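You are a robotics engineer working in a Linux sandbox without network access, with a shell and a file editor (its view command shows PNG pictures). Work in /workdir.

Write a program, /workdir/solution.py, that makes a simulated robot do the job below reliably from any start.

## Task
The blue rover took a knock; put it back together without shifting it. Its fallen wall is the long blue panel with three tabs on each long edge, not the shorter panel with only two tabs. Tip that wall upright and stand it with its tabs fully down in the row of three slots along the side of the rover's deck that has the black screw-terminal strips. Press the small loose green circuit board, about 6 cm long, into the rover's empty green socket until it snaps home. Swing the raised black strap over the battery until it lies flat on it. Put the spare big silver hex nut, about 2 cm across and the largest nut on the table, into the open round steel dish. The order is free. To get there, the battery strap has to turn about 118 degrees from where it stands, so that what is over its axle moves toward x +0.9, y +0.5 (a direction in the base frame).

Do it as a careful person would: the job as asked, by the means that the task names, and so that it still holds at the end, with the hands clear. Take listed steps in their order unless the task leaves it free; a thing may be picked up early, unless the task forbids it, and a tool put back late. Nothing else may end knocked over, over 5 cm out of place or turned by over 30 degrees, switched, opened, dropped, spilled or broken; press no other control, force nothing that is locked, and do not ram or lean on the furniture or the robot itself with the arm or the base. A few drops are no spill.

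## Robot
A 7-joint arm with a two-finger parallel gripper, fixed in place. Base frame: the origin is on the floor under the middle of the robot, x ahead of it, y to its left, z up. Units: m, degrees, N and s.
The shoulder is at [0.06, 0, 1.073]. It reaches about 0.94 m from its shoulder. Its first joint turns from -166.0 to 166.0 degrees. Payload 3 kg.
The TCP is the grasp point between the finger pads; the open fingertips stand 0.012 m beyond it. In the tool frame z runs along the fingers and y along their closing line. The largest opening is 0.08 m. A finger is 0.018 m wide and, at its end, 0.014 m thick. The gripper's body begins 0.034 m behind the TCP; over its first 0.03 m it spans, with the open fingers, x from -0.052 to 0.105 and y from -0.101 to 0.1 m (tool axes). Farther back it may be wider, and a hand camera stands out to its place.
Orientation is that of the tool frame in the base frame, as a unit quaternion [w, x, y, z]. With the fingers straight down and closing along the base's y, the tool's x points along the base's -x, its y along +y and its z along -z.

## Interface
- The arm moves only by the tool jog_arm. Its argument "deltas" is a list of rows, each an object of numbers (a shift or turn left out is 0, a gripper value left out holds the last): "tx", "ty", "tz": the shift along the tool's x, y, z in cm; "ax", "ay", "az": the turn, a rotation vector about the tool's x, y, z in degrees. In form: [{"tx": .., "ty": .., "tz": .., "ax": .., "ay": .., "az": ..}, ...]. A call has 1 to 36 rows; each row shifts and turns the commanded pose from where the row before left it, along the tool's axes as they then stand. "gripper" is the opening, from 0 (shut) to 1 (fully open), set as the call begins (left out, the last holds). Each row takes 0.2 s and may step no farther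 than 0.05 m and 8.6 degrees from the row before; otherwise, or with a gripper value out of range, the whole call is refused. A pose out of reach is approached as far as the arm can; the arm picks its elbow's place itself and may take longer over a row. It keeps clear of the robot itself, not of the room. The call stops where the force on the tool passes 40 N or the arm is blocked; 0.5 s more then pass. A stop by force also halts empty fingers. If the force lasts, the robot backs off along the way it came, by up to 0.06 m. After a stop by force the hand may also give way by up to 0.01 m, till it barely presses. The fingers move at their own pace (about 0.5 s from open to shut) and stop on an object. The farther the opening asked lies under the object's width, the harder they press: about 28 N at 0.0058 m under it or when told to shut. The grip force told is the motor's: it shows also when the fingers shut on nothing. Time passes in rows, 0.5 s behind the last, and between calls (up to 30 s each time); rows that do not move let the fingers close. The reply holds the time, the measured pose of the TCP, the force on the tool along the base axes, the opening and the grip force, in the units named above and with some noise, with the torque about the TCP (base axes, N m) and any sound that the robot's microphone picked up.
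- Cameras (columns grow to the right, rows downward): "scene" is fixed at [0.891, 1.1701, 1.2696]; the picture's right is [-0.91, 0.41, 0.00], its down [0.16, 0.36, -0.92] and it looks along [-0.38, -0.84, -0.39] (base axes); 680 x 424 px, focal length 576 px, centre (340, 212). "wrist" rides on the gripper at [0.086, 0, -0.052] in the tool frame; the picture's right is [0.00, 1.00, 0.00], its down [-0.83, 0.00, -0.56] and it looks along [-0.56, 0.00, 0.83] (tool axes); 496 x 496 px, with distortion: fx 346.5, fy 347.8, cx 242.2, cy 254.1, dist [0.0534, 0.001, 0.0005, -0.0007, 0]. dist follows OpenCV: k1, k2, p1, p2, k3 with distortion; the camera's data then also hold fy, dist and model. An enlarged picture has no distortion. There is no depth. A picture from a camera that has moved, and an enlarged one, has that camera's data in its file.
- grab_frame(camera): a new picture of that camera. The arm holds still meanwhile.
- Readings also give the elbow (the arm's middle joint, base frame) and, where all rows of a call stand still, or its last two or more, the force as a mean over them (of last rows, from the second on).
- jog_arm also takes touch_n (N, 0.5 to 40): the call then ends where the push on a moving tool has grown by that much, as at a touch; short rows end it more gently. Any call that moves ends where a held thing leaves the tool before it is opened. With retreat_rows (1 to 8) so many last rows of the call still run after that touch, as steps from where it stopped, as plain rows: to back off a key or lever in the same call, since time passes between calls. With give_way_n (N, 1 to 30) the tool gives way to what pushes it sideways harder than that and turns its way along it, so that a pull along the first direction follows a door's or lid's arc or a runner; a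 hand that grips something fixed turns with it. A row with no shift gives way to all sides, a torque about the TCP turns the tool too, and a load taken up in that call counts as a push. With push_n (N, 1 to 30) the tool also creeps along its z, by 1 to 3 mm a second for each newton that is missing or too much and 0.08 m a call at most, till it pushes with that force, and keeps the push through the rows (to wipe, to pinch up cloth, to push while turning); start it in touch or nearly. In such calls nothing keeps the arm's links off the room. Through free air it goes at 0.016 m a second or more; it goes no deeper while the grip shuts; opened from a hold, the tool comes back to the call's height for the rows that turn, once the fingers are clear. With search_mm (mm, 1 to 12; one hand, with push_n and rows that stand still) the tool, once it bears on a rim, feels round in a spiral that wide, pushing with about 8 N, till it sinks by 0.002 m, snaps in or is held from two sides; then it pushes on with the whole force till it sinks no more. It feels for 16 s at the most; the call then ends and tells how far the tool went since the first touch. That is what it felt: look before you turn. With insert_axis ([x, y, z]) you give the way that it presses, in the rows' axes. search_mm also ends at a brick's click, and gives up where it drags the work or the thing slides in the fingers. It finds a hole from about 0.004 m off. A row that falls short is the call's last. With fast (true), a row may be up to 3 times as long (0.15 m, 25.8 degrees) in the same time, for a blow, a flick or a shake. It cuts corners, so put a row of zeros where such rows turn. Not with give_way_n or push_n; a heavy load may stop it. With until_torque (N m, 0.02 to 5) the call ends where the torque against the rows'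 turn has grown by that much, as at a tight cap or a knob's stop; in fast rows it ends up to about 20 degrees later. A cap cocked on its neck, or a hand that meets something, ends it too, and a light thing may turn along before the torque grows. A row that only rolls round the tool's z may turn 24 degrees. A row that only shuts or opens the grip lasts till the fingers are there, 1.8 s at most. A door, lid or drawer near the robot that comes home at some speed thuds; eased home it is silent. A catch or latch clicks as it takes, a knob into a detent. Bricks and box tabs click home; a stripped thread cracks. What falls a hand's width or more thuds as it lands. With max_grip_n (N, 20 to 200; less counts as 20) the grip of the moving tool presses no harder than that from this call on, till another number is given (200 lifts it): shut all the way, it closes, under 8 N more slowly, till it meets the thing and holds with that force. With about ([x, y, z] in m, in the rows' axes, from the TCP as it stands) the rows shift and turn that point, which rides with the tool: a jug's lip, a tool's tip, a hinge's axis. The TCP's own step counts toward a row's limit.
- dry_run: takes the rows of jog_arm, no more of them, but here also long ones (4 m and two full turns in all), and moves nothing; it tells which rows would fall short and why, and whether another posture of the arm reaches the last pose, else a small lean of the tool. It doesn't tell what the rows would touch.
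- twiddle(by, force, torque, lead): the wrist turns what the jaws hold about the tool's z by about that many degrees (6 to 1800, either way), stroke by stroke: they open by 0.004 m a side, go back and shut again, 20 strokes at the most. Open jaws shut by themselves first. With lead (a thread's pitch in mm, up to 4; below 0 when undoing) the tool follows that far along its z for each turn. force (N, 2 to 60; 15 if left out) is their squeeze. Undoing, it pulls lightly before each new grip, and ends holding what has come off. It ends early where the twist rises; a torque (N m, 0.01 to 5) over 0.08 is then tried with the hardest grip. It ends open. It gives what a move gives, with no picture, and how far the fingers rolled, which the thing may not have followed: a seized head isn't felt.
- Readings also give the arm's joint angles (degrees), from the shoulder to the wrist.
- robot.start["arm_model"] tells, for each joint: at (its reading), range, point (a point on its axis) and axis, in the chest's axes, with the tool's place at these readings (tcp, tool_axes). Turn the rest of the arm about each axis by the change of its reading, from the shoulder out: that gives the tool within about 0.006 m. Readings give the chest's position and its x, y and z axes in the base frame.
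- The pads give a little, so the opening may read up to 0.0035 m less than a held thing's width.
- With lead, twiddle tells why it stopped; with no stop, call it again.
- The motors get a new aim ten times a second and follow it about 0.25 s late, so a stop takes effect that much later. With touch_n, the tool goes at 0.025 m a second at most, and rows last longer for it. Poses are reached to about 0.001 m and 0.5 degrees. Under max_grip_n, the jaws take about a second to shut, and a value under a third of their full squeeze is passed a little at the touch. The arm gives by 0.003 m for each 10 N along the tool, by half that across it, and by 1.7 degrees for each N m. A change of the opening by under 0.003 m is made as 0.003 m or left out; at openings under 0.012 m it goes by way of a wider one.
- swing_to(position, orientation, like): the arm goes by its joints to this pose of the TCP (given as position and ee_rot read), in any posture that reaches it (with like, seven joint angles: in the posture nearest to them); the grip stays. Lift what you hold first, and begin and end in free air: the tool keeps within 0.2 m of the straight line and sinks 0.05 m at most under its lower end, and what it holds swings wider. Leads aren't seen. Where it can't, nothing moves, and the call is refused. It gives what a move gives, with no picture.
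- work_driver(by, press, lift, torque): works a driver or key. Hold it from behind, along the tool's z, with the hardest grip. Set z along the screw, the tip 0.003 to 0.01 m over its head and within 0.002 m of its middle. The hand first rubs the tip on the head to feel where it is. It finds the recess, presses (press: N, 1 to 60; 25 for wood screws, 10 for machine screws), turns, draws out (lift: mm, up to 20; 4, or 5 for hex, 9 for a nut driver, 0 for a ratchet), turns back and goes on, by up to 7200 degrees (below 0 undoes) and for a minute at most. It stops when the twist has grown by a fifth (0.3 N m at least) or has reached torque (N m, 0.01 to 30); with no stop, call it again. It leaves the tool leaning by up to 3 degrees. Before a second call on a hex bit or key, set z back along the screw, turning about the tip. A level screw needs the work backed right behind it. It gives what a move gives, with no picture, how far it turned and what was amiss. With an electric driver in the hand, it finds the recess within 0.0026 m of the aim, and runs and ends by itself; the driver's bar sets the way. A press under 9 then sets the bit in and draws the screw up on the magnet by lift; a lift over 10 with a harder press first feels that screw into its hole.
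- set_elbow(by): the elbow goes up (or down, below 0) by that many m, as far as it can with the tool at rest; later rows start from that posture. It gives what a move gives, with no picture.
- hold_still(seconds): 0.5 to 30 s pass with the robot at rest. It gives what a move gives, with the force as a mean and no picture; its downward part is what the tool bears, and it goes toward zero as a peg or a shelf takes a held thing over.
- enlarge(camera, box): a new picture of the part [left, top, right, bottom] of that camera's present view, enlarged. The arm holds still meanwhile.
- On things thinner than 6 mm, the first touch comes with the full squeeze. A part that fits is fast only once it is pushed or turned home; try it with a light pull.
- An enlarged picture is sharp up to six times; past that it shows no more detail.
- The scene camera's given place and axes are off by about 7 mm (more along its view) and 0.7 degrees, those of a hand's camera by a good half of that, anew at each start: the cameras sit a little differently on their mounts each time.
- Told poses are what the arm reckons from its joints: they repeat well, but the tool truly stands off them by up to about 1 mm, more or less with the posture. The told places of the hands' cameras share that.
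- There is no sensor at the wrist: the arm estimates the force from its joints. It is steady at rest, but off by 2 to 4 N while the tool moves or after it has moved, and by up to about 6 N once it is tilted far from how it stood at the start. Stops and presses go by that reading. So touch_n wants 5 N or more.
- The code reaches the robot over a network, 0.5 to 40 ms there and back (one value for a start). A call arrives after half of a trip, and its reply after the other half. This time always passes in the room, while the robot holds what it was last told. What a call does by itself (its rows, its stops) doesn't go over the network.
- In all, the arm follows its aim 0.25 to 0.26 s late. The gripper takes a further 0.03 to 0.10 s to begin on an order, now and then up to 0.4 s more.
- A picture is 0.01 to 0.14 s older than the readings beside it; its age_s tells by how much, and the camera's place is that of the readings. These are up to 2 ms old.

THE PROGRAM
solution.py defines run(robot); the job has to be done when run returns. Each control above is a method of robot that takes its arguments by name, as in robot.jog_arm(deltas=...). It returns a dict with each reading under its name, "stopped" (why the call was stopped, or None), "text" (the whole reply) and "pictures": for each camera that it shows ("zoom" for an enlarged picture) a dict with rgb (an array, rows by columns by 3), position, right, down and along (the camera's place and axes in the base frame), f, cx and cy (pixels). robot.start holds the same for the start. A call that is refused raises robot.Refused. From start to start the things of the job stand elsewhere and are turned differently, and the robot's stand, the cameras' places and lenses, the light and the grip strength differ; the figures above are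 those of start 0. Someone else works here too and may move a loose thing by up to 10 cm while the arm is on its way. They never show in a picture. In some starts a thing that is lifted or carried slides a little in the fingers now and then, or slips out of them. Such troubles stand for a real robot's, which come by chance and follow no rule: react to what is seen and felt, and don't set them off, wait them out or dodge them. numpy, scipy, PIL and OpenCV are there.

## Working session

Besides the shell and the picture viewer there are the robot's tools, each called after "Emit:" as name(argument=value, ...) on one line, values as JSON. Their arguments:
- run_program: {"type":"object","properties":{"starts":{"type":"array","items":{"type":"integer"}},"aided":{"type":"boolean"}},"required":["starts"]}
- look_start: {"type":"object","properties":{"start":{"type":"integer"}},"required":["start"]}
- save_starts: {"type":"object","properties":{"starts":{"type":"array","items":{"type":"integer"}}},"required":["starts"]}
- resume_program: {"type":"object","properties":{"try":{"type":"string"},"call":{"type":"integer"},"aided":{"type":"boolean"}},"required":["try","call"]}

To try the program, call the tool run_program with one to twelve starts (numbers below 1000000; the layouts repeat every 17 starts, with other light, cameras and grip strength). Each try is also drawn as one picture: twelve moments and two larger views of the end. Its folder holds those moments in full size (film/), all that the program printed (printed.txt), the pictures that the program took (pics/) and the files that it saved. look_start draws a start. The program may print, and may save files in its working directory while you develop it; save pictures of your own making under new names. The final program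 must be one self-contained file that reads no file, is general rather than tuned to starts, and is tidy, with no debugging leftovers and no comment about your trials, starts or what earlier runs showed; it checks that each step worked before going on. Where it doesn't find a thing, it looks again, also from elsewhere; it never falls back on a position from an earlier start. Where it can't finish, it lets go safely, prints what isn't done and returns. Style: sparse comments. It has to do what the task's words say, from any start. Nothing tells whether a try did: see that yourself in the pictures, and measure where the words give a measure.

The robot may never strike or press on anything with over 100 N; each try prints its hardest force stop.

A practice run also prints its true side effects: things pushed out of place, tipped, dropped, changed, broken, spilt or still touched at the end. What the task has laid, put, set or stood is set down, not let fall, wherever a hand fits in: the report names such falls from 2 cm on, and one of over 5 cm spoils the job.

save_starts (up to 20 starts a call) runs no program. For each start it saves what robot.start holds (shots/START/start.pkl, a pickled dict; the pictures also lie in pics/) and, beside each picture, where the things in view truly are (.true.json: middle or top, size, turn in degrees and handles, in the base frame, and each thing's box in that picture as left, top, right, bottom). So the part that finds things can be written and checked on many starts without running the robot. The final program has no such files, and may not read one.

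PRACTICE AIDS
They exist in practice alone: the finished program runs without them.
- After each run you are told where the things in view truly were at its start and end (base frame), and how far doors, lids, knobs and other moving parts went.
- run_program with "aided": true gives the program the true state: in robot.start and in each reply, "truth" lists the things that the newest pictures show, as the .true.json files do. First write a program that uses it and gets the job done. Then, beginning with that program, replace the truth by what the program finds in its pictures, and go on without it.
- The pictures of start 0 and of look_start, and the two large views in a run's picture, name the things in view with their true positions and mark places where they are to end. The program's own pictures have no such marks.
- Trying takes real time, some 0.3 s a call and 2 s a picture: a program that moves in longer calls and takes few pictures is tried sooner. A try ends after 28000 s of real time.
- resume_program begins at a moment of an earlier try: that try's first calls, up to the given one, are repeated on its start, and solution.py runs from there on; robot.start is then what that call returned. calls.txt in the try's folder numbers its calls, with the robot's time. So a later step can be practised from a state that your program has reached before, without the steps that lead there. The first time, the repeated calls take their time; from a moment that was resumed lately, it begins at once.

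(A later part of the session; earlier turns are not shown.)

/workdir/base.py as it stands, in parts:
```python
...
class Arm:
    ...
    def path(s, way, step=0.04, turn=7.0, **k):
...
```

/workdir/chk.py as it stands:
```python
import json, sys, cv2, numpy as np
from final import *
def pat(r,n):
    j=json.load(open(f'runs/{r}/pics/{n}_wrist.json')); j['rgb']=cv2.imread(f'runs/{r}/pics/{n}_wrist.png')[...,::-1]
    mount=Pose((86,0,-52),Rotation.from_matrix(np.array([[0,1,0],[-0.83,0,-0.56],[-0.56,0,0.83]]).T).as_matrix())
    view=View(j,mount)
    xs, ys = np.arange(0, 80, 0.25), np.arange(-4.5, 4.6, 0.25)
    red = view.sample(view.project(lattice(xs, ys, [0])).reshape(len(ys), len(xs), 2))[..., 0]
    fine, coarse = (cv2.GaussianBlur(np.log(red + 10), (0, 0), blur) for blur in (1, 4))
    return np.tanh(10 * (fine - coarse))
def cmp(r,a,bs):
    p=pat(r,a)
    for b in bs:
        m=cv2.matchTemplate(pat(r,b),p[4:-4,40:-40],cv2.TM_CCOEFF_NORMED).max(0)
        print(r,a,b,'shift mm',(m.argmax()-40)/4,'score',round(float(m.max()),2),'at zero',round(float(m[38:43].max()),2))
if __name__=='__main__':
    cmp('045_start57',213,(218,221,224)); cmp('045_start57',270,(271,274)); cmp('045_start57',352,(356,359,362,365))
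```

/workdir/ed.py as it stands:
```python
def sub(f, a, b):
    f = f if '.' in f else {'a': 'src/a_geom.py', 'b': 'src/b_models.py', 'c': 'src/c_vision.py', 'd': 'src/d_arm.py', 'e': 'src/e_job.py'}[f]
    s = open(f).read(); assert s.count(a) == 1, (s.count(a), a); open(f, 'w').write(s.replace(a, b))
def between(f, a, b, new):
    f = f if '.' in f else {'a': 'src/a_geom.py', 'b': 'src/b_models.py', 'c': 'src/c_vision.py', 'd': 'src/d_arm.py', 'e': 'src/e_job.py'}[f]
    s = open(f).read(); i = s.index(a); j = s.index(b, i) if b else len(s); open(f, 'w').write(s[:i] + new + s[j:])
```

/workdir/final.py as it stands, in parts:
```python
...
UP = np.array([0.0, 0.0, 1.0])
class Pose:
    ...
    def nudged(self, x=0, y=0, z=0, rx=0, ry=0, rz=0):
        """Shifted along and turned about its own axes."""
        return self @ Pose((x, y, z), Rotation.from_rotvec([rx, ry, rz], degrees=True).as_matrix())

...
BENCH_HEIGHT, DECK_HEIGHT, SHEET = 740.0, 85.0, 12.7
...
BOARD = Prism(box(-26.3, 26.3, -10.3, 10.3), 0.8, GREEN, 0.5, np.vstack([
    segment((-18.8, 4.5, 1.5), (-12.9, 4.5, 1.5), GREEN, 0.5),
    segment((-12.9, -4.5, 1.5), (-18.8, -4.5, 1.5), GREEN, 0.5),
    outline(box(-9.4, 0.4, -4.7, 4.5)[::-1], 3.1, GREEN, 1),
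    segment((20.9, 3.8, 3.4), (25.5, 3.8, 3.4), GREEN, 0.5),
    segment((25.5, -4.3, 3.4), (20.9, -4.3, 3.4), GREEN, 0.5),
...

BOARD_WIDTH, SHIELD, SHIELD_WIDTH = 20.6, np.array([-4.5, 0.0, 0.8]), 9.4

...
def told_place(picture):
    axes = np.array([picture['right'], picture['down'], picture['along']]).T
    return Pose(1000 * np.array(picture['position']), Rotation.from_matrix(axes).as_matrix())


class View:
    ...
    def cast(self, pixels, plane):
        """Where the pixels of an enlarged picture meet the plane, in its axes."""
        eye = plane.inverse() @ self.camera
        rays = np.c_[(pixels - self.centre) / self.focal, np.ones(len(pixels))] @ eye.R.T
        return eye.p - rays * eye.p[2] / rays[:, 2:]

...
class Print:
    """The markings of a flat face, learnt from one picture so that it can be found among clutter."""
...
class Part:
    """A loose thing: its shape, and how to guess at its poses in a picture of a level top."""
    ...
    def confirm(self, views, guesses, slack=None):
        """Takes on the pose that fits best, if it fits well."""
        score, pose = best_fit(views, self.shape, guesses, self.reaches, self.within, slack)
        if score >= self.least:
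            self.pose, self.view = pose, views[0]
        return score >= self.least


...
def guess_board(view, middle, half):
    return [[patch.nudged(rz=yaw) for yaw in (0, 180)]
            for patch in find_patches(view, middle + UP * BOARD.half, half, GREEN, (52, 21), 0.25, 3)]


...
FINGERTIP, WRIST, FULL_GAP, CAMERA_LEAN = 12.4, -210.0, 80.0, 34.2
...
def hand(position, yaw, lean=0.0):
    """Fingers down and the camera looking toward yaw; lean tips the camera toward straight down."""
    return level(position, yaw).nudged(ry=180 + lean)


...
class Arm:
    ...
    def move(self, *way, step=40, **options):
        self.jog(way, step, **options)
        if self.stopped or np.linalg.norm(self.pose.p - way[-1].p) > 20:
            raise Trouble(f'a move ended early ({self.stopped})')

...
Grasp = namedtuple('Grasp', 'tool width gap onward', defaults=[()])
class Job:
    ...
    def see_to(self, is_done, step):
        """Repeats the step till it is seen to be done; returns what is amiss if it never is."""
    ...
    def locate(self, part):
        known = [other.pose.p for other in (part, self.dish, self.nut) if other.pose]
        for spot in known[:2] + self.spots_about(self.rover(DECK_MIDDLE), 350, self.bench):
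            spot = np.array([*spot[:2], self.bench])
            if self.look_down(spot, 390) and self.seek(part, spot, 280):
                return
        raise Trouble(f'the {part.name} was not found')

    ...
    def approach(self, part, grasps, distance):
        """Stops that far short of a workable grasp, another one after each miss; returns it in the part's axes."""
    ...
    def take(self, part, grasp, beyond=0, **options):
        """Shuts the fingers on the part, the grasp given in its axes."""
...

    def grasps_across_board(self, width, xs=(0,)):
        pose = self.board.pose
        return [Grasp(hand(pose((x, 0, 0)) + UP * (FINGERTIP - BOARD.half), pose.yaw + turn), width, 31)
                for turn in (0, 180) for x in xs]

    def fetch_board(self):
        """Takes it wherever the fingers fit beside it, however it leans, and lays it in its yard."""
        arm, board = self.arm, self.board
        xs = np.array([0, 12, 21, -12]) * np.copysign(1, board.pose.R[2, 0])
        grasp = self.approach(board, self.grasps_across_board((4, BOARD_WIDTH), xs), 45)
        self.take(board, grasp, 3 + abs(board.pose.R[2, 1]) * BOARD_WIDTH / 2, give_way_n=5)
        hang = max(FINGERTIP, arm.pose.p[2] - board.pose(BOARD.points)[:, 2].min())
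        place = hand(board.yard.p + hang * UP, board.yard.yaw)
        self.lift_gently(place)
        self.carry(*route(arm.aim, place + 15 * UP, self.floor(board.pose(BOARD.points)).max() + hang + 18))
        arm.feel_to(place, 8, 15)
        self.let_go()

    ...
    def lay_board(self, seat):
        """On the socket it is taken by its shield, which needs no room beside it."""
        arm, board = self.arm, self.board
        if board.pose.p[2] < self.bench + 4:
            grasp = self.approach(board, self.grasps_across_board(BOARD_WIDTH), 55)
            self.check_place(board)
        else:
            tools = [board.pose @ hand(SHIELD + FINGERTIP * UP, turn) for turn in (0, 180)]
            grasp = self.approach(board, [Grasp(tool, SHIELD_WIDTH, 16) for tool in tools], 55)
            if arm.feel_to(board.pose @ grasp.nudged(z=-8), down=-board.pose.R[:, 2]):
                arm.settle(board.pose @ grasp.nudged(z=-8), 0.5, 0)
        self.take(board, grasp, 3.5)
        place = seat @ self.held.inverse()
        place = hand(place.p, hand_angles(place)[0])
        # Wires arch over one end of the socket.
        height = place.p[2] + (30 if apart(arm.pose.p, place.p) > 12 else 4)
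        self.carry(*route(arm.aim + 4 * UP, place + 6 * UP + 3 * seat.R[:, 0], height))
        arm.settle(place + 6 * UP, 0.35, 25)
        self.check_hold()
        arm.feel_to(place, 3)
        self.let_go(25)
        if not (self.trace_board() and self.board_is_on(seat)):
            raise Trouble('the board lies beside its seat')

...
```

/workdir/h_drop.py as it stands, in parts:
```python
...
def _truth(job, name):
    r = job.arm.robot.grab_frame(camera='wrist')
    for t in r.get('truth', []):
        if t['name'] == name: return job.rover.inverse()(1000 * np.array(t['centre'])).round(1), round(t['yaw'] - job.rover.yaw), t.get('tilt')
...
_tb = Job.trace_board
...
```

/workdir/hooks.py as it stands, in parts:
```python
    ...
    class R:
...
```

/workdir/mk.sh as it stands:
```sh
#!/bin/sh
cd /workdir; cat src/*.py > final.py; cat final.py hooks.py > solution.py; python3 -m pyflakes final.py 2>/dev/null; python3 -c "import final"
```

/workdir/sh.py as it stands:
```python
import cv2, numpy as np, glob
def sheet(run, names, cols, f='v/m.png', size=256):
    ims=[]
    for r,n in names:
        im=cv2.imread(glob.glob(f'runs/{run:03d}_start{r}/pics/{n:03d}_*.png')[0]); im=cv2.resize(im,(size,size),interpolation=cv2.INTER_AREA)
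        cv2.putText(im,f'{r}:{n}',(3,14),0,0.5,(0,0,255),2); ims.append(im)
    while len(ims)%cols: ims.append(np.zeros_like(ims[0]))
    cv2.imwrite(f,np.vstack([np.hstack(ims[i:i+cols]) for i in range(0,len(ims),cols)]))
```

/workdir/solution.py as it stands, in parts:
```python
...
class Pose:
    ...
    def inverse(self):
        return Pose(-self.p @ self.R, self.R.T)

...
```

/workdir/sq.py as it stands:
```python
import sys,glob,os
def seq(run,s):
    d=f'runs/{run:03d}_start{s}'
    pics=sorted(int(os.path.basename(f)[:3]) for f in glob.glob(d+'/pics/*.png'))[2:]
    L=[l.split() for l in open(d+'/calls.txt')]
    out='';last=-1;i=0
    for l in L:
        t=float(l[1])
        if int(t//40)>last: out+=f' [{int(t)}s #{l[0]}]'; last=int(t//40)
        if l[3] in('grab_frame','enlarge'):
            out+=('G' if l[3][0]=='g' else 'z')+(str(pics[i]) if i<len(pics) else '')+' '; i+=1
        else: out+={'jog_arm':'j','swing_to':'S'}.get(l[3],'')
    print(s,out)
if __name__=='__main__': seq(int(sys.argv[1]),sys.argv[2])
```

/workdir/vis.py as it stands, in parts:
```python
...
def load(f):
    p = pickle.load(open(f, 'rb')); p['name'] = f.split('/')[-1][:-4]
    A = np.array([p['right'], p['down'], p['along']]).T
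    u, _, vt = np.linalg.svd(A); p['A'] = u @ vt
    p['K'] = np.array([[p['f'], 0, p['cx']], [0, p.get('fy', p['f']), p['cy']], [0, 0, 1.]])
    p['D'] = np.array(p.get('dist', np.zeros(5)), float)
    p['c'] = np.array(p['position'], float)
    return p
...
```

View /workdir/v/m.png

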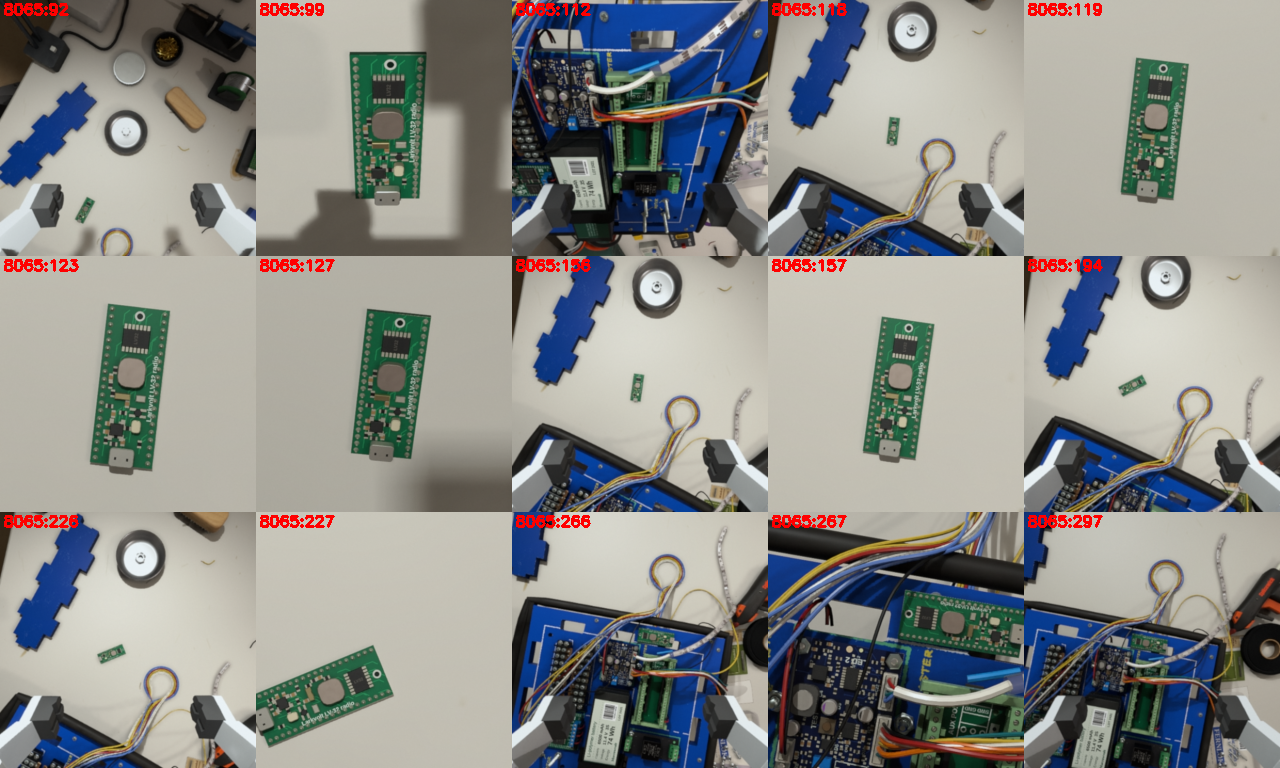

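```bash
cd /workdir && python3 - <<'E'
import sys; sys.path.insert(0,'/workdir')
from sh import *
sheet(46,[(8065,n) for n in (267,279,298,329,450,634)],3,size=420)
E
cat hooks.py; cat h_drop.py; sed -n 216,262p runs/046_start8065/calls.txt | tr '\n' ';'
```

```text
import pickle as _pk
np.set_printoptions(precision=2, suppress=True, linewidth=200)
_views, _log = [], open('trace.txt', 'w')
def _say(*a): print(*a, file=_log, flush=True)
def _fmt(x):
    if isinstance(x, Pose): return f'<{x.p} z{x.R[:, 2]} yaw{x.yaw:.2f}>'
    if isinstance(x, Part): return x.name
    if isinstance(x, (float, np.floating)): return f'{x:.2f}'
    if isinstance(x, (tuple, list)): return '(' + ', '.join(map(_fmt, x)) + ')'
    return '' if callable(x) or isinstance(x, (View, Arm, Job)) else str(x)
def _keep(look):
    def wrapped(self, *a, **k):
        v = look(self, *a, **k); n = len(_views); _views.append(1); v.n = n
        d = dict(v.__dict__, rgb=v.rgb.astype(np.uint8), camera=(v.camera.p, v.camera.R), tool=(self.pose.p, self.pose.R))
        _pk.dump(d, open(f'v{n:03d}.pkl', 'wb'))
        return v
    return wrapped
Arm.look = _keep(Arm.look)
def _trace(owner, name, after):
    f = getattr(owner, name)
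    def wrapped(self, *a, **k):
        try: r = f(self, *a, **k)
        except Exception as e:
            _say(f'{name}{_fmt(a)} RAISED {e!r}'); raise
        _say(f'v{len(_views) - 1} {name} {after(self, a, r)}'); return r
    setattr(owner, name, wrapped)
def _state(s): return f'at {s.pose.p} j{s.joints[0]:.0f},{s.joints[2]:.0f} F{s.force} gap {s.gap:.1f} {(s.stopped or "")[11:45]}'
def _err(s, g): e = g.inverse() @ s.pose; return f'err {e.p} {e.twist}'
_trace(Arm, 'feel_to', lambda s, a, r: f'{r} ' + _err(s, a[0]) + ' ' + _state(s))
_trace(Arm, 'settle', lambda s, a, r: _err(s, a[0]))
_trace(Arm, 'press', lambda s, a, r: f'{a} ' + _state(s))
_trace(Arm, 'rub', lambda s, a, r: _state(s))
_trace(Arm, 'grip', lambda s, a, r: f'{_fmt(a)} ' + _state(s))
_trace(Job, 'calibrate', lambda s, a, r: f'{_fmt(s.rover)} mount {s.arm.mount.p}')
_trace(Job, 'locate', lambda s, a, r: f'{a[0].name} {_fmt(a[0].pose)} rel {s.rover.inverse()(a[0].pose.p)}')
_trace(Job, 'measure_rover', lambda s, a, r: _fmt(s.rover.inverse() @ r))
_trace(Job, 'trace_board', lambda s, a, r: f'{r} ' + _fmt((s.rover @ SEAT).inverse() @ s.board.pose))
for _n in ('fetch_board', 'strap_is_flat', 'nut_is_in_dish', 'wall_in_hand', 'take', 'shut_strap', 'stow_nut', 'seat_board', 'tip_wall', 'stand_wall', 'wall_is_home', 'shift_wall', 'find_rover', 'board_is_on'):
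    if hasattr(Job, _n): _trace(Job, _n, lambda s, a, r: f'{_fmt(a[:1])} -> {_fmt(r)}')
_recover = Job.recover
def _recover2(self):
    import sys
    print('T:', str(sys.exc_info()[1])[:70], (self.rover or Pose()).inverse()(self.arm.pose.p).round()); _recover(self)
Job.recover = _recover2
_bf = best_fit
def best_fit(views, shape, guesses, *a, **k):
    s, p = _bf(views, shape, guesses, *a, **k)
    name = {id(WALL): 'wall', id(BOARD): 'board', id(NUT): 'nut', id(dish_edges): 'dish', id(rover_edges): 'rover', id(wall_top_edges): 'top'}.get(id(shape), '?')
    _say(f'   fit {name} v{getattr(views[0], "n", -1)} {s:.2f} {_fmt(p)}')
    if p is not None: _pk.dump((name, [getattr(v, 'n', -1) for v in views], p.p, p.R, s, [(g.p, g.R) for g in guesses]), open('fits.pk', 'ab'))
    return s, p
_read = Arm.read
def _read2(self, reply):
    _read(self, reply); self.force = np.array(reply['ft_force'])
    if reply.get('heard') or (reply['stopped'] and 'changed by as much' not in reply['stopped']): _say('  !!', reply.get('heard'), reply['stopped'], _state(self))
Arm.read = _read2
for _n in ('trace_wall', 'find_wall'):
    _trace(Job, _n, lambda s, a, r: f'{r} {_fmt(s.rover.inverse() @ s.wall.pose)} x{(s.rover.inverse() @ s.wall.pose).R[:, 0]}')
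_trace(Job, 'slot_wall', lambda s, a, r: '')
_mt = cv2.matchTemplate
def _mt2(*a):
    m = _mt(*a); _say('  pattern', m.max(0).argmax() - 40, m.max(1).argmax() - 4, f'{m.max():.2f} at0 {m[:, 38:43].max():.2f}'); return m
cv2.matchTemplate = _mt2

_unw = Arm.unwind
def _unw2(self):
    j = list(self.joints); _unw(self)
    if j != list(self.joints): _say('unwound', j, self.joints, self.stopped, _err(self, self.aim)); print('unwound', j, self.joints, file=_jl)
Arm.unwind = _unw2
_jog = Arm.jog
_jl = open('joints.txt', 'w')
def _jog2(self, way, *a, **k):
    j = np.array(self.joints); _jog(self, way, *a, **k)
    if abs(j - self.joints).max() > 8: print(f'v{len(_views)} r{apart(self.pose.p, SHOULDER):.0f} az{azimuth(self.pose.p):.0f} z{self.pose.p[2]:.0f} rel{(hand_angles(self.pose) - (azimuth(self.pose.p), 0)).round()} j{np.round(self.joints).astype(int)} elbow{self.elbow}', file=_jl, flush=True)
Arm.jog = _jog2
_read3 = Arm.read
def _read4(self, reply):
    _read3(self, reply); self.elbow = (1000 * np.array(reply['elbow'])).astype(int)
Arm.read = _read4
_rch = Arm.reaches
def _rch2(self, goal, *on):
    d = self.robot.dry_run; txt = []
    class R:
        def __getattr__(s, n): return getattr(robot, n)
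        def dry_run(s, **k):
            r = d(**k); txt.append(r['text']); return r
    robot = self.robot; self.robot = R()
    try: ok = _rch(self, goal, *on)
    finally: self.robot = robot
    if not ok: _say('  unreachable', _fmt(goal), len(on), [t[t.find('would fall short'):][:330] for t in txt])
    return ok
Arm.reaches = _rch2

# ---- practice harness: forced drops
import os
_rng = np.random.default_rng(int.from_bytes(os.urandom(4), 'little'))
def _truth(job, name):
    r = job.arm.robot.grab_frame(camera='wrist')
    for t in r.get('truth', []):
        if t['name'] == name: return job.rover.inverse()(1000 * np.array(t['centre'])).round(1), round(t['yaw'] - job.rover.yaw), t.get('tilt')
_carry = Job.carry
def _carry2(self, *way):
    arm, name = self.arm, self.load.name
    if DROPS.get(name):
        pts = [arm.aim, *way]; u = DROPS[name][0]
        for i, (a, b) in enumerate(zip(pts, pts[1:])):
            ua, ub = (self.rover.inverse()(p.p)[1] for p in (a, b))
            if (ua - u) * (ub - u) < 0 and abs(ua - ub) > 10 and (name != 'wall' or abs(self.rover.inverse()(a.p)[0]) < 10):
                DROPS[name].pop(0)
                d = (b.p - a.p) / np.linalg.norm(b.p - a.p); t = (u - ua) / (ub - ua)
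                tw = (a.inverse() @ b).twist * t
                m = Pose(a.p + t * (b.p - a.p) - 8 * d, a.nudged(0, 0, 0, *tw).R)
                _carry(self, *way[:i], m)
                arm.jog([arm.aim + 16 * d], 8, gripper=(arm.gap + 10) / 80)
                if name == 'wall': arm.jog([arm.aim + 30 * UP], 14)
                raise Trouble(f'forced drop of {name} at {u}')
    return _carry(self, *way)
Job.carry = _carry2
_fw = Job.find_wall
def _fw2(self):
    try: _fw(self)
    finally:
        w = self.rover.inverse() @ self.wall.pose
        print(' est', w.p.round(1), 'x', w.R[:, 0], 'y', w.R[:, 1], 'true', _truth(self, 'slotted wall panel'))
Job.find_wall = _fw2
_tb = Job.trace_board
def _tb2(self):
    r = _tb(self); w = self.rover.inverse() @ self.board.pose
    print(' board', r, w.p.round(1), 'z', w.R[:, 2], 'true', _truth(self, 'controller module')); return r
Job.trace_board = _tb2
def run(robot):
    global DROPS
    job = Job(robot)
    job.see_to(lambda: job.rover, job.find_rover)
    job.locate(job.dish)
    if MODE == 'wall':
        DROPS = dict(wall=[int(u) for u in _rng.uniform((130, 5, 5), (300, 130, 300))])
        print(job.see_to(job.wall_is_home, job.stand_wall))
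    if MODE == 'board':
        DROPS = dict(board=[int(u) for u in _rng.uniform((55,), (185,))])
        job.see_to(job.strap_is_flat, job.shut_strap); job.see_to(job.nut_is_in_dish, job.stow_nut)
        print(job.see_to(lambda: job.board_snapped, job.seat_board))
    if MODE == 'flip':
        DROPS = {}
        job.see_to(job.nut_is_in_dish, job.stow_nut)
        job.find_board()
        try: job.fetch_board(); job.find_board(); job.flip_board()
        except Trouble as t: job.recover()
        print(job.see_to(lambda: job.board_snapped, job.seat_board))
for _n in ('drag_board', 'flip_board', 'lay_board', 'fetch_board'):
    def _w(self, *a, f=getattr(Job, _n), n=_n):
        w = self.rover.inverse() @ self.board.pose
        print(n, w.p.round(1), 'z', w.R[:, 2]); return f(self, *a)
    setattr(Job, _n, _w)

TRIES = 5
216 265.1 s jog_arm;217 266.1 s hold_still;218 266.1 s enlarge;219 273.9 s jog_arm;220 275.5 s jog_arm;221 276.6 s jog_arm;222 284.3 s jog_arm;223 286.9 s jog_arm;224 287.7 s jog_arm;225 288.6 s jog_arm;226 289.9 s jog_arm;227 289.9 s dry_run;228 294.4 s jog_arm;229 295.4 s hold_still;230 295.4 s grab_frame;231 295.4 s enlarge;232 295.5 s dry_run;233 297.8 s jog_arm;234 298.8 s hold_still;235 298.8 s grab_frame;236 298.9 s enlarge;237 299.0 s dry_run;238 300.3 s jog_arm;239 301.3 s hold_still;240 301.3 s enlarge;241 301.4 s dry_run;242 303.1 s jog_arm;243 304.1 s hold_still;244 304.1 s enlarge;245 304.2 s dry_run;246 306.7 s jog_arm;247 307.7 s hold_still;248 307.8 s enlarge;249 307.9 s dry_run;250 312.6 s jog_arm;251 315.7 s jog_arm;252 317.0 s jog_arm;253 318.6 s jog_arm;254 319.3 s jog_arm;255 320.6 s jog_arm;256 320.6 s dry_run;257 325.1 s jog_arm;258 326.1 s hold_still;259 326.1 s grab_frame;260 326.1 s enlarge;261 326.2 s dry_run;262 328.5 s jog_arm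;
```

View /workdir/v/m.png

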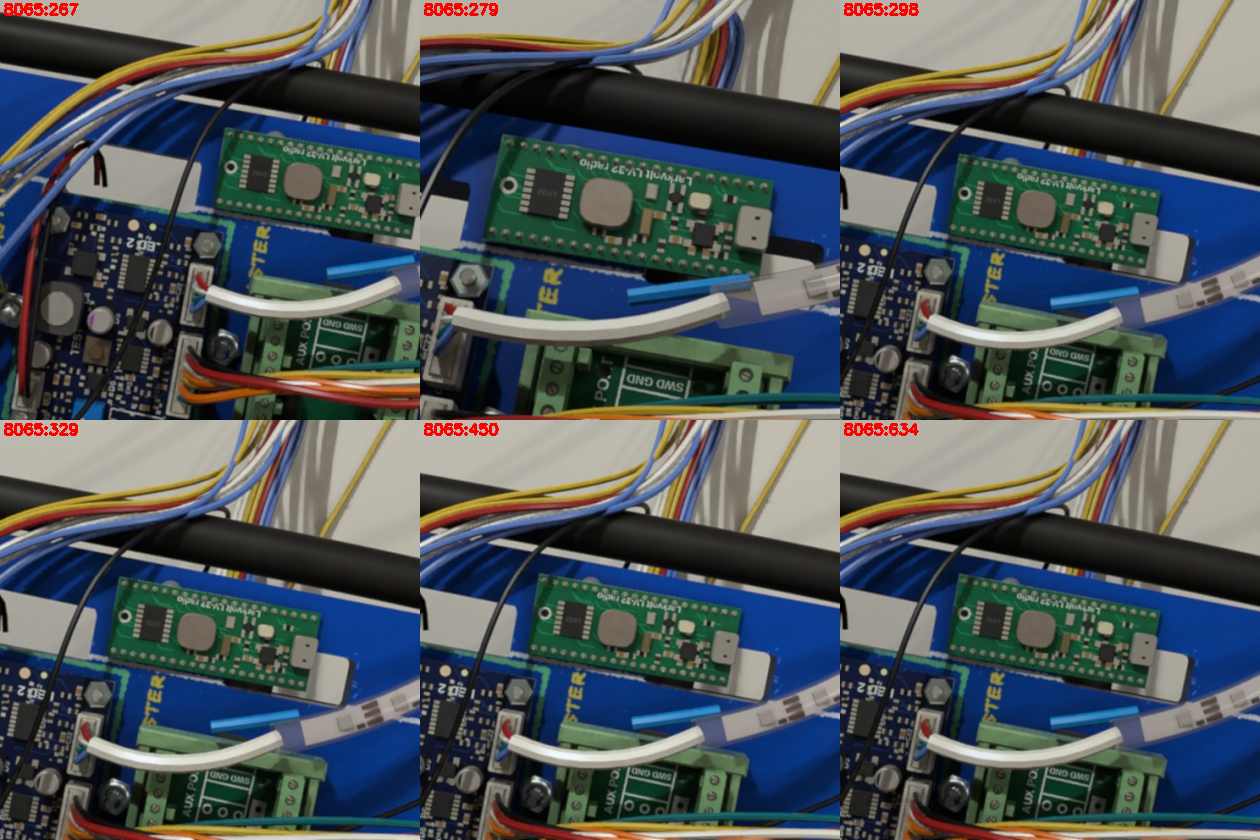

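```bash
cd /workdir && for s in 11068 4061 1058 5062 12069; do python3 sq.py 46 $s | sed 's/^.*\(\[8[0-9]s\)/\1/' | cut -c1-900; echo; done
```

```text
[86s #54]jjjz72 jjjjG81 z82 z83 jG87 z88 jG93 z94 jz100  [127s #84]jjjjjjjjjjjjjjG127 z128 jz132 j [160s #114]z137 jz141 jjjjjjjjjG157 z158 jG162 z163 jG167 z168 jj [200s #148]G174 jjjjjjjjG187 z188 z189 jG195  [245s #168]jjG199 G200 jG204 jG207 jG210 jG213 jjjjjjj [280s #198]jjjjjjjjjjjjjjjjjjjjjjjjjjjjjjjjjjjjjjjjjjj [320s #241]jjjjjjG283 jG287 jG291 jG296 jG300  [367s #267]jjG306 z307 z308 jG313 jjjjjjjjSG326 jG330  [400s #295]jG334 jG338 jG342 jjG348 z349 z350 jG357  [441s #320]jjG362 G363 jG366 jG369 jG372 jG375 jjjjjjjjjjjj [482s #356]jG398 jG402 jG407 jjG412 z413 z414 jjG419 jG423 

[86s #60]jz74 jjjG82 z83 z84 jG88 z89 z90 z91 jG96 z97 z98 jz103  [120s #89]jjjz111 jjjjG121 z122 z123 jjG129 z130  [162s #114]jjG137 z138 z139 z140 jG144 z145 z146 z147 jG152 z153 jjz160 jjj [203s #142]jjjjjG173 z174 jG178 z179 jz183 jSz189 jz193 jjjjj [240s #177]jjjjjjjjjjjG222 z223 jz228 jz232 jz236 jjjjjj [281s #220]jjjjjjjSG261 z262 jG266 z267 jG271 z272 jG277 j [320s #248]jjjjjjjG289 z290 z291 jG297 jjG301 G302  [365s #270]jG305 jG309 jG312 jG315 jjjjjjjj [400s #293]jG330 jG334 jG338 jG343 z344 z345 jG349 jG353 

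[85s #55]jjjz71 jjjjG80 z81 z82 jG86 z87 jG92 z93 z94 jz99  [125s #86]jjjjjjjjjjjjjjG126 z127 jz131 jz136  [161s #119]jz140 jjjjjjjjjG156 z157 jjG163  [201s #142]jjjjjjjjG176 z177 z178 jG184 jj [240s #163]jSG192 jG196 jG200 jG204 jG209 jjG215 z216 z217  [282s #192]jG222 jjG227 G228 jG231 jG234 jG238 jG241 jjjjj [320s #222]jjjjjjjjjjjjjjjjjjjjjjjjjjG284 j [360s #254]G288 jSG293 jjG298 z299 z300 jjG306 jG310 

[80s #55]jjz72 jjjjG83 z84 z85 jjG91 z92  [121s #79]jjG99 z100 z101 z102 jG107 z108 z109 z110 jG114 z115 jjz122 jjj [162s #107]jjjjjjG138 z139 jz143 jz147 jz152 jjjjjjj [203s #140]jjSG169 z170 jG174 z175 jG180 z181 jG185 jjjjG193 z194  [240s #169]jG198 jjjjjjjjjG212 z213 j [280s #187]jG219 jjjjjjjjG232 z233 z234 j [320s #206]G239 jjG244 G245 jG248 jG251 jG255 jG258 jjjjj [360s #234]jjjjjjG277 jG281 jG286 jG290 z291 z292 jG296 jG300 

[82s #57]jz71 jjjjG81 z82 z83 jjG89 z90  [120s #78]jjG97 z98 z99 z100 jG105 z106 z107 z108 jG112 z113 jjz120 jjj [162s #106]jjjjjjjjjjG144 z145 jz150 jz154 jz158 jjjjjj [200s #145]jjjG174 z175 jG179 z180 jG185 z186 jjG192 jjjjjj [241s #174]jSG204 z205 jG210 jjjjjjjjG223 z224 z225  [285s #198]jG230 jjG235 G236 jG239 jG242 jG246 jG249 jjj [320s #224]jjjjjjjjjjjSG275 jG279 jG283 jG287 z288 z289  [363s #257]jG294 jG298 
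```

```bash
cd /workdir && python3 - <<'E'
import sys; sys.path.insert(0,'/workdir')
from sh import *
sheet(46,[(11068,n) for n in (195,199,210,213,283,313,326,362,375,423)],5)
from chk import cmp
cmp('046_start11068',199,(204,207,210,213)); cmp('046_start11068',362,(366,369,372,375)); cmp('046_start1058',227,(231,234,238,241))
L=[l.split() for l in open('runs/046_start11068/calls.txt')]
for a,b in ((84,100),(148,160),(168,250),(268,290)):
    print(' '.join(f"{L[i][0]}{L[i][3][0]}:{float(L[i][1])-float(L[i-1][1]):.1f}" for i in range(a-1,b)))
E
ls runs/046_start11068/film
```

```text
046_start11068 199 204 shift mm 0.0 score 0.69 at zero 0.69
046_start11068 199 207 shift mm 0.0 score 0.69 at zero 0.69
046_start11068 199 210 shift mm 0.0 score 0.68 at zero 0.68
046_start11068 199 213 shift mm 0.0 score 0.72 at zero 0.72
046_start11068 362 366 shift mm 0.0 score 0.81 at zero 0.81
046_start11068 362 369 shift mm 0.0 score 0.81 at zero 0.81
046_start11068 362 372 shift mm 0.0 score 0.79 at zero 0.79
046_start11068 362 375 shift mm 0.0 score 0.77 at zero 0.77
046_start1058 227 231 shift mm 0.0 score 0.81 at zero 0.81
046_start1058 227 234 shift mm 0.0 score 0.81 at zero 0.81
046_start1058 227 238 shift mm 0.0 score 0.6 at zero 0.6
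046_start1058 227 241 shift mm 0.0 score 0.42 at zero 0.42
84j:7.8 85j:1.9 86j:0.9 87j:6.5 88j:0.7 89h:1.0 90j:0.9 91h:1.0 92j:0.9 93h:1.0 94j:0.9 95h:1.0 96j:1.0 97h:1.0 98j:0.9 99h:1.0 100j:2.2
148h:1.0 149g:0.0 150j:7.7 151j:1.4 152j:3.8 153j:1.7 154j:0.9 155j:1.9 156d:0.0 157j:7.7 158j:3.3 159h:1.0 160g:0.0
168j:6.3 169j:0.9 170h:1.0 171g:0.0 172g:0.1 173j:7.3 174h:1.0 175g:0.0 176j:2.1 177h:1.0 178g:0.0 179j:2.9 180h:1.0 181g:0.0 182j:3.1 183h:1.1 184g:0.0 185j:0.9 186h:1.0 187j:0.9 188h:1.0 189j:0.9 190h:1.0 191j:0.9 192h:1.1 193j:0.9 194h:1.0 195j:0.9 196h:1.0 197j:0.9 198j:1.6 199j:0.9 200j:0.9 201j:0.9 202j:0.9 203j:0.9 204j:0.9 205j:1.0 206j:0.9 207j:0.9 208j:0.9 209j:0.9 210j:0.9 211j:0.9 212j:0.9 213j:0.9 214j:1.0 215j:0.9 216j:0.9 217j:0.9 218j:0.9 219j:0.9 220j:0.9 221j:0.9 222j:0.9 223j:0.9 224j:0.9 225j:1.0 226j:0.9 227j:0.9 228j:0.9 229j:0.9 230j:0.9 231j:0.9 232j:0.9 233j:0.9 234j:0.9 235j:1.0 236j:0.9 237j:0.9 238j:1.0 239j:1.3 240j:1.4 241j:0.7 242j:7.0 243j:4.9 244j:1.2 245j:1.3 246d:0.0 247j:3.1 248h:1.0 249g:0.0 250d:0.1
268j:1.9 269h:1.0 270g:0.1 271e:0.0 272e:0.0 273d:0.0 274d:0.0 275j:3.6 276h:1.0 277g:0.0 278j:6.3 279j:0.9 280j:0.9 281j:0.9 282j:0.4 283j:1.2 284j:1.5 285d:0.0 286j:2.9 287s:2.5 288h:1.0 289g:0.0 290d:0.1
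00_0s.png
01_20s.png
02_48s.png
03_78s.png
04_105s.png
05_137s.png
06_161s.png
07_208s.png
08_268s.png
09_332s.png
10_415s.png
11_513s.png
```

View /workdir/v/m.png

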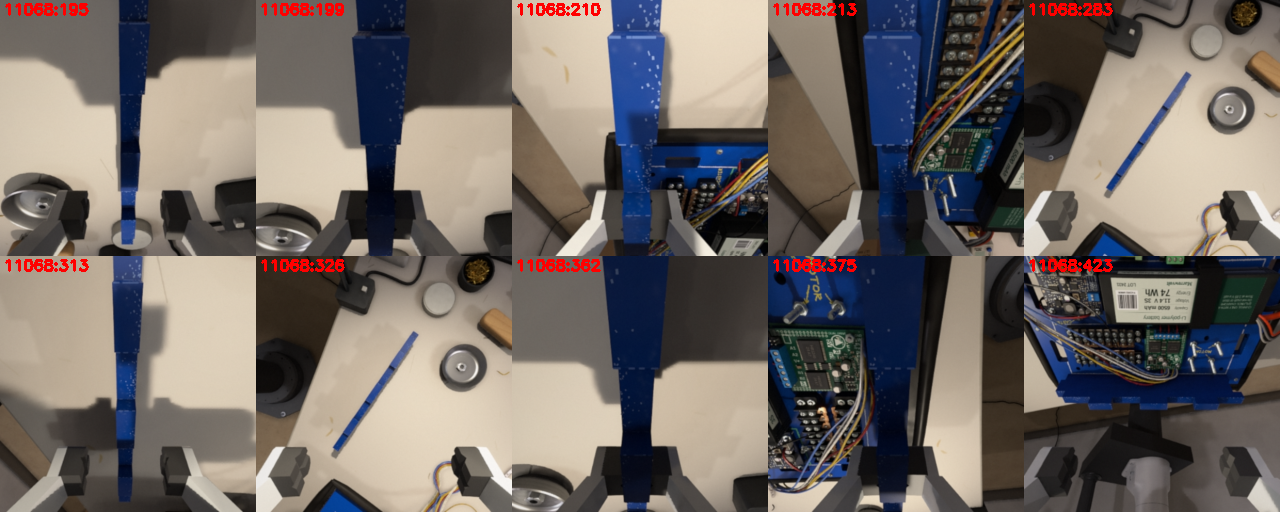

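```bash
cd /workdir && cp -r src old/src_v7 && cp final.py old/final_v7.py && python3 - <<'E'
from ed import *
between('e', "    def grasps_across_board(self", "        self.take(board, grasp, 3 + abs", '''    def grasps_across_board(self, width, x=0):
        pose = self.board.pose
        return [Grasp(hand(pose((x, 0, 0)) + UP * (FINGERTIP - BOARD.half), pose.yaw + turn), width, 31)
                for turn in (0, 180)]

    def grasps_by_shield(self, *turns):
        return [Grasp(self.board.pose @ hand(SHIELD + FINGERTIP * UP, turn), SHIELD_WIDTH, 16) for turn in turns]

    def fetch_board(self):
        """Takes it wherever the fingers fit, however it leans, and lays it in its yard."""
        arm, board, pose = self.arm, self.board, self.board.pose
        pairs = [self.grasps_across_board((4, BOARD_WIDTH), x * np.copysign(1, pose.R[2, 0])) for x in (0, 12, 21, -12)]
        pairs.insert(1, [Grasp(tool.nudged(rz=90), BOARD_LENGTH, 64) for tool, *_ in pairs[0]])
        if pose.R[2, 2] > 0.85:
            pairs.insert(1, self.grasps_by_shield(90, 270))
        grasp = self.approach(board, [pair[i] for i in (0, 1) for pair in pairs], 45)
''')
sub('e', """            tools = [board.pose @ hand(SHIELD + FINGERTIP * UP, turn) for turn in (0, 180)]
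            grasp = self.approach(board, [Grasp(tool, SHIELD_WIDTH, 16) for tool in tools], 55)
""", """            grasp = self.approach(board, self.grasps_by_shield(0, 180), 55)
""")
sub('b', "BOARD_WIDTH, SHIELD, SHIELD_WIDTH = 20.6, np.array([-4.5, 0.0, 0.8]), 9.4", "BOARD_LENGTH, BOARD_WIDTH = 52.6, 20.6\nSHIELD, SHIELD_WIDTH = np.array([-4.5, 0.0, 0.8]), 9.4")
E
cat > mkprint.py <<'E'
import json, cv2, base64, pickle, zlib
from final import *
r='runs/046_start8065/pics/'
def vw(n):
    j=json.load(open(r+n+'.json')); j['rgb']=cv2.imread(r+n+'.png')[...,::-1].copy(); return View(j,told_place(j))
v=vw('093_zoom'); mid=v.cast(np.array([v.size/2]),Pose((0,0,741)))[0]+(0,0,740)
part=Part('board', BOARD, guess_board, 38, (4, 2.5, 1.5, 0.7), 0.35, 0.6)
g=guess_board(v,mid,30)[0]
print(part.confirm([v],g), part.pose.p, part.pose.yaw)
p=Print(v,part.pose,1.2,(25,9.5)); print(len(p.points))
open('print.txt','w').write("_PRINT = %r\n" % base64.b64encode(zlib.compress(pickle.dumps((p.points.tolist(),p.keys.astype(np.uint8).tolist())))))
E
./mk.sh; python3 mkprint.py; cat > h_res.py <<'E'

def run(robot):
    global DROPS
    import base64, zlib
    DROPS = {}
    job = Job(robot)
    job.arm.move(job.arm.aim + 60 * UP)
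    job.see_to(lambda: job.rover, job.find_rover)
    job.locate(job.dish)
    job.board_print = Print.__new__(Print)
    a, b = _pk.loads(zlib.decompress(base64.b64decode(_PRINT)))
    job.board_print.points, job.board_print.keys = np.array(a), np.float32(b)
    job.board.yard = job.rover.nudged(77, 284, -DECK_HEIGHT + 0.8)
    job.board.pose = job.rover.nudged(160, 110, 1)
    job.board.misses = MISSES
    print(job.see_to(lambda: job.board_snapped, job.seat_board))
E
cat h_drop.py print.txt h_res.py >> solution.py; echo "MISSES=1" >> solution.py
```

```text
Traceback (most recent call last):
  File "/workdir/mkprint.py", line 9, in <module>
    print(part.confirm([v],g), part.pose.p, part.pose.yaw)
                               ^^^^^^^^^^^
AttributeError: 'NoneType' object has no attribute 'p'
cat: print.txt: No such file or directory
```

Emit:
resume_program(try="046_start8065", call=230, aided=true)

```text
start 8065: the program crashed; ended at 329 s after 34 calls; force stops 0; side effects: none; picture: runs/047_start8065/film.png
truly, at the start (base frame, m): slotted wall panel middle [0.198, 0.447, 0.746], turned -60.0 degrees; far deck slots top [0.438, 0.211, 0.812], turned 120.0 degrees; rover chassis middle [0.504, 0.358, 0.805], turned 120.0 degrees; battery strap middle [0.54, 0.198, 0.88], turned to 120.0 degrees (shut -3.0, open 170.0); nut middle [0.332, 0.544, 0.744], turned 135.0 degrees; steel parts dish middle [0.238, 0.606, 0.752], turned -43.0 degrees; motor nut middle [0.503, 0.17, 0.827], turned 120.0 degrees; motor nut middle [0.524, 0.183, 0.827], turned 120.0 degrees; motor nut middle [0.517, 0.143, 0.827], turned 120.0 degrees; motor nut middle [0.54, 0.155, 0.827], turned 120.0 degrees; rover battery middle [0.565, 0.236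, 0.839], turned 120.0 degrees; drive wheel middle [0.484, 0.142, 0.778], turned to 0.0 degrees (shut 0.0, open 360.0); timber stand middle [0.559, 0.251, 0.776], turned 120.0 degrees; balance wire middle [0.622, 0.085, 0.798]; balance wire middle [0.625, 0.086, 0.799]; balance wire middle [0.627, 0.088, 0.798]
truly, at the end (base frame, m): slotted wall panel middle [0.198, 0.447, 0.746], turned -60.0 degrees; rover chassis middle [0.504, 0.358, 0.805], turned 120.0 degrees; battery strap middle [0.58, 0.222, 0.852], turned to -0.4 degrees (shut -3.0, open 170.0); nut middle [0.238, 0.606, 0.751], turned 135.0 degrees; steel parts dish middle [0.238, 0.606, 0.752], turned -43.0 degrees; controller module middle [0.522, 0.403, 0.828], turned -149.0 degrees; work lamp switch middle [0.042, 0.515, 0.774], slid to 0.008 (shut 0.0, open 0.008); alcohol pad tin middle [0.113, 0.651, 0.749], turned 135.0 degrees; nail brush middle [0.226, 0.735, 0.757], turned -155.0 degrees; wire offcut middle [0.308, 0.716, 0.741], turned -116.0 degrees; work lamp cord middle [0.006, 0.63, 0.754]; rover battery middle [0.565, 0.236, 0.839], turned 120.0 degrees; brass wool pot middle [0.099, 0.735, 0.752], turned 135.0 degrees; timber stand middle [0.559, 0.251, 0.776], turned 120.0 degrees
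truly, parts that move: battery strap turns from -3 (shut) to 170 (open) degrees: 120 at the start, -0.4 to 120 on the way, -0.4 at the end; drive wheel turns from 0 (shut) to 360 (open) degrees: 0 at the start, 0 to 0 on the way, 0 at the end; drive wheel turns from 0 (shut) to 360 (open) degrees: 0 at the start, 0 to 0 on the way, 0 at the end; drive wheel turns from 0 (shut) to 360 (open) degrees: 0 at the start, 0 to 0 on the way, 0 at the end; work lamp switch slides from 0 (shut) to 8 (open) mm: 8 at the start, 8 to 8 on the way, 8 at the end; glue gun trigger slides from 0 (shut) to 8 (open) mm: -0 at the start, -0 to -0 on the way, -0 at the end; reverse switch slides from 0 (shut) to 3 (open) mm: 0 at the start, 0 to 0 on the way, 0 at the end; light switch slides from 0 (shut) to 3 (open) mm: 0 at the start, 0 to 0 on the way, 0 at the end
Traceback (most recent call last):
  File "solution.py", line 1476, in run
    a, b = _pk.loads(zlib.decompress(base64.b64decode(_PRINT)))
                                                      ^^^^^^
NameError: name '_PRINT' is not defined
```

```bash
cd /workdir && sed -i "s/vw('093_zoom')/vw('119_zoom')/; s/part.confirm(\[v\],g)/part.confirm([v],g,(4,4,8,0,0,5))/" mkprint.py && ./mk.sh && python3 mkprint.py && cat h_drop.py print.txt h_res.py >> solution.py && echo "MISSES=1" >> solution.py && echo ready
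```

```text
True [376.36840843 473.9750967  730.23076353] -40.23371293809008
474
ready
```

Emit:
resume_program(try="046_start8065", call=230, aided=true)

```text
start 8065: the program ran to its end; ended at 465 s after 145 calls; force stops 0; side effects: none; picture: runs/048_start8065/film.png
truly, at the start (base frame, m): slotted wall panel middle [0.198, 0.447, 0.746], turned -60.0 degrees; far deck slots top [0.438, 0.211, 0.812], turned 120.0 degrees; rover chassis middle [0.504, 0.358, 0.805], turned 120.0 degrees; battery strap middle [0.54, 0.198, 0.88], turned to 120.0 degrees (shut -3.0, open 170.0); nut middle [0.332, 0.544, 0.744], turned 135.0 degrees; steel parts dish middle [0.238, 0.606, 0.752], turned -43.0 degrees; motor nut middle [0.503, 0.17, 0.827], turned 120.0 degrees; motor nut middle [0.524, 0.183, 0.827], turned 120.0 degrees; motor nut middle [0.517, 0.143, 0.827], turned 120.0 degrees; motor nut middle [0.54, 0.155, 0.827], turned 120.0 degrees; rover battery middle [0.565, 0.236, 0.839], turned 120.0 degrees; drive wheel middle [0.484, 0.142, 0.778], turned to 0.0 degrees (shut 0.0, open 360.0); timber stand middle [0.559, 0.251, 0.776], turned 120.0 degrees; balance wire middle [0.622, 0.085, 0.798]; balance wire middle [0.625, 0.086, 0.799]; balance wire middle [0.627, 0.088, 0.798]
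truly, at the end (base frame, m): slotted wall panel middle [0.198, 0.447, 0.746], turned -60.0 degrees; rover chassis middle [0.504, 0.358, 0.805], turned 120.0 degrees; battery strap middle [0.58, 0.222, 0.852], turned to -0.4 degrees (shut -3.0, open 170.0); nut middle [0.238, 0.606, 0.751], turned 135.0 degrees; steel parts dish middle [0.238, 0.606, 0.752], turned -43.0 degrees; controller module middle [0.57, 0.341, 0.849], turned 120.0 degrees; reverse switch middle [0.517, 0.319, 0.837], slid to 0.0 (shut 0.0, open 0.003); caster nut middle [0.531, 0.354, 0.827], turned 120.0 degrees; light switch middle [0.514, 0.317, 0.837], slid to 0.0 (shut 0.0, open 0.003); test button middle [0.506, 0.333, 0.835], slid to -0.0 (shut 0.0, open 0.001); caster nut middle [0.482, 0.326, 0.827], turned 120.0 degrees; rover battery middle [0.565, 0.236, 0.839], turned 120.0 degrees; motor nut middle [0.661, 0.258, 0.827], turned 120.0 degrees; timber stand middle [0.56, 0.251, 0.776], turned 120.0 degrees; motor nut middle [0.524, 0.183, 0.827], turned 120.0 degrees; drive wheel middle [0.693, 0.259, 0.778], turned to 0.0 degrees (shut 0.0, open 360.0)
truly, parts that move: battery strap turns from -3 (shut) to 170 (open) degrees: 120 at the start, -0.4 to 120 on the way, -0.4 at the end; drive wheel turns from 0 (shut) to 360 (open) degrees: 0 at the start, 0 to 0 on the way, 0 at the end; reverse switch slides from 0 (shut) to 3 (open) mm: 0 at the start, 0 to 0 on the way, 0 at the end; light switch slides from 0 (shut) to 3 (open) mm: 0 at the start, 0 to 0 on the way, 0 at the end; test button slides from 0 (shut) to 1 (open) mm: -0 at the start, -0 to -0 on the way, -0 at the end; work lamp switch slides from 0 (shut) to 8 (open) mm: 8 at the start, 8 to 8 on the way, 8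 at the end; glue gun trigger slides from 0 (shut) to 8 (open) mm: -0 at the start, -0 to -0 on the way, -0 at the end
 board True [169.1 122.8   2.7] z [ 0.04 -0.02  1.  ] true (array([168.9, 123.1,   3.6]), -179, 5)
fetch_board [169.1 122.8   2.7] z [ 0.04 -0.02  1.  ]
T: a move ended early (stopped in row 21: the held thing left the tool; t [ 77. 284.  47.]
 board True [ 74.5 285.2 -84.1] z [0.01 0.01 1.  ] true (array([ 73.8, 285.3, -82.4]), 92, 0)
lay_board [ 74.2 285.2 -84.2] z [0. 0. 1.]
 board True [178.8  45.3  23.7] z [0.03 0.   1.  ] true (array([178.6,  44.5,  25.6]), 90, 0)
None
```

```bash
cd /workdir && sed -i "s/DROPS = dict(board=\[int(u) for u in _rng.uniform((55,), (185,))\])/DROPS = dict(board=[int(u) for u in _rng.uniform(60, 145, 3)])/; s/^TRIES = 5/TRIES = 14/" h_drop.py && python3 - <<'E'
from ed import *
sub('h_drop.py', "r = _tb(self); w = self.rover.inverse() @ self.board.pose\n    print(' board', r, w.p.round(1), 'z', w.R[:, 2], 'true', _truth(self, 'controller module')); return r",
 "r = _tb(self); w = self.rover.inverse() @ self.board.pose\n    if not r: print(' board untraced; true', _truth(self, 'controller module'))\n    return r")
sub('h_drop.py', "print(n, w.p.round(1), 'z', w.R[:, 2]); return f(self, *a)", "print(n[:-6], w.p.round().astype(int), f'yaw{w.yaw:.0f} tilt{np.degrees(np.arccos(min(1, w.R[2, 2]))):.0f} m{self.board.misses}', end=' '); return f(self, *a)")
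sub('h_drop.py', "job.see_to(job.strap_is_flat, job.shut_strap); job.see_to(job.nut_is_in_dish, job.stow_nut)\n        print", "job.see_to(job.strap_is_flat, job.shut_strap); job.see_to(job.nut_is_in_dish, job.stow_nut)\n        print")
sub('hooks.py', "str(sys.exc_info()[1])[:70]", "str(sys.exc_info()[1]).replace('something is ', '').replace('a move ended early (stopped in row', '(')[:38]")
E
./mk.sh && cat h_drop.py >> solution.py && echo "MODE='board'" >> solution.py
```

```text
(no output)
```

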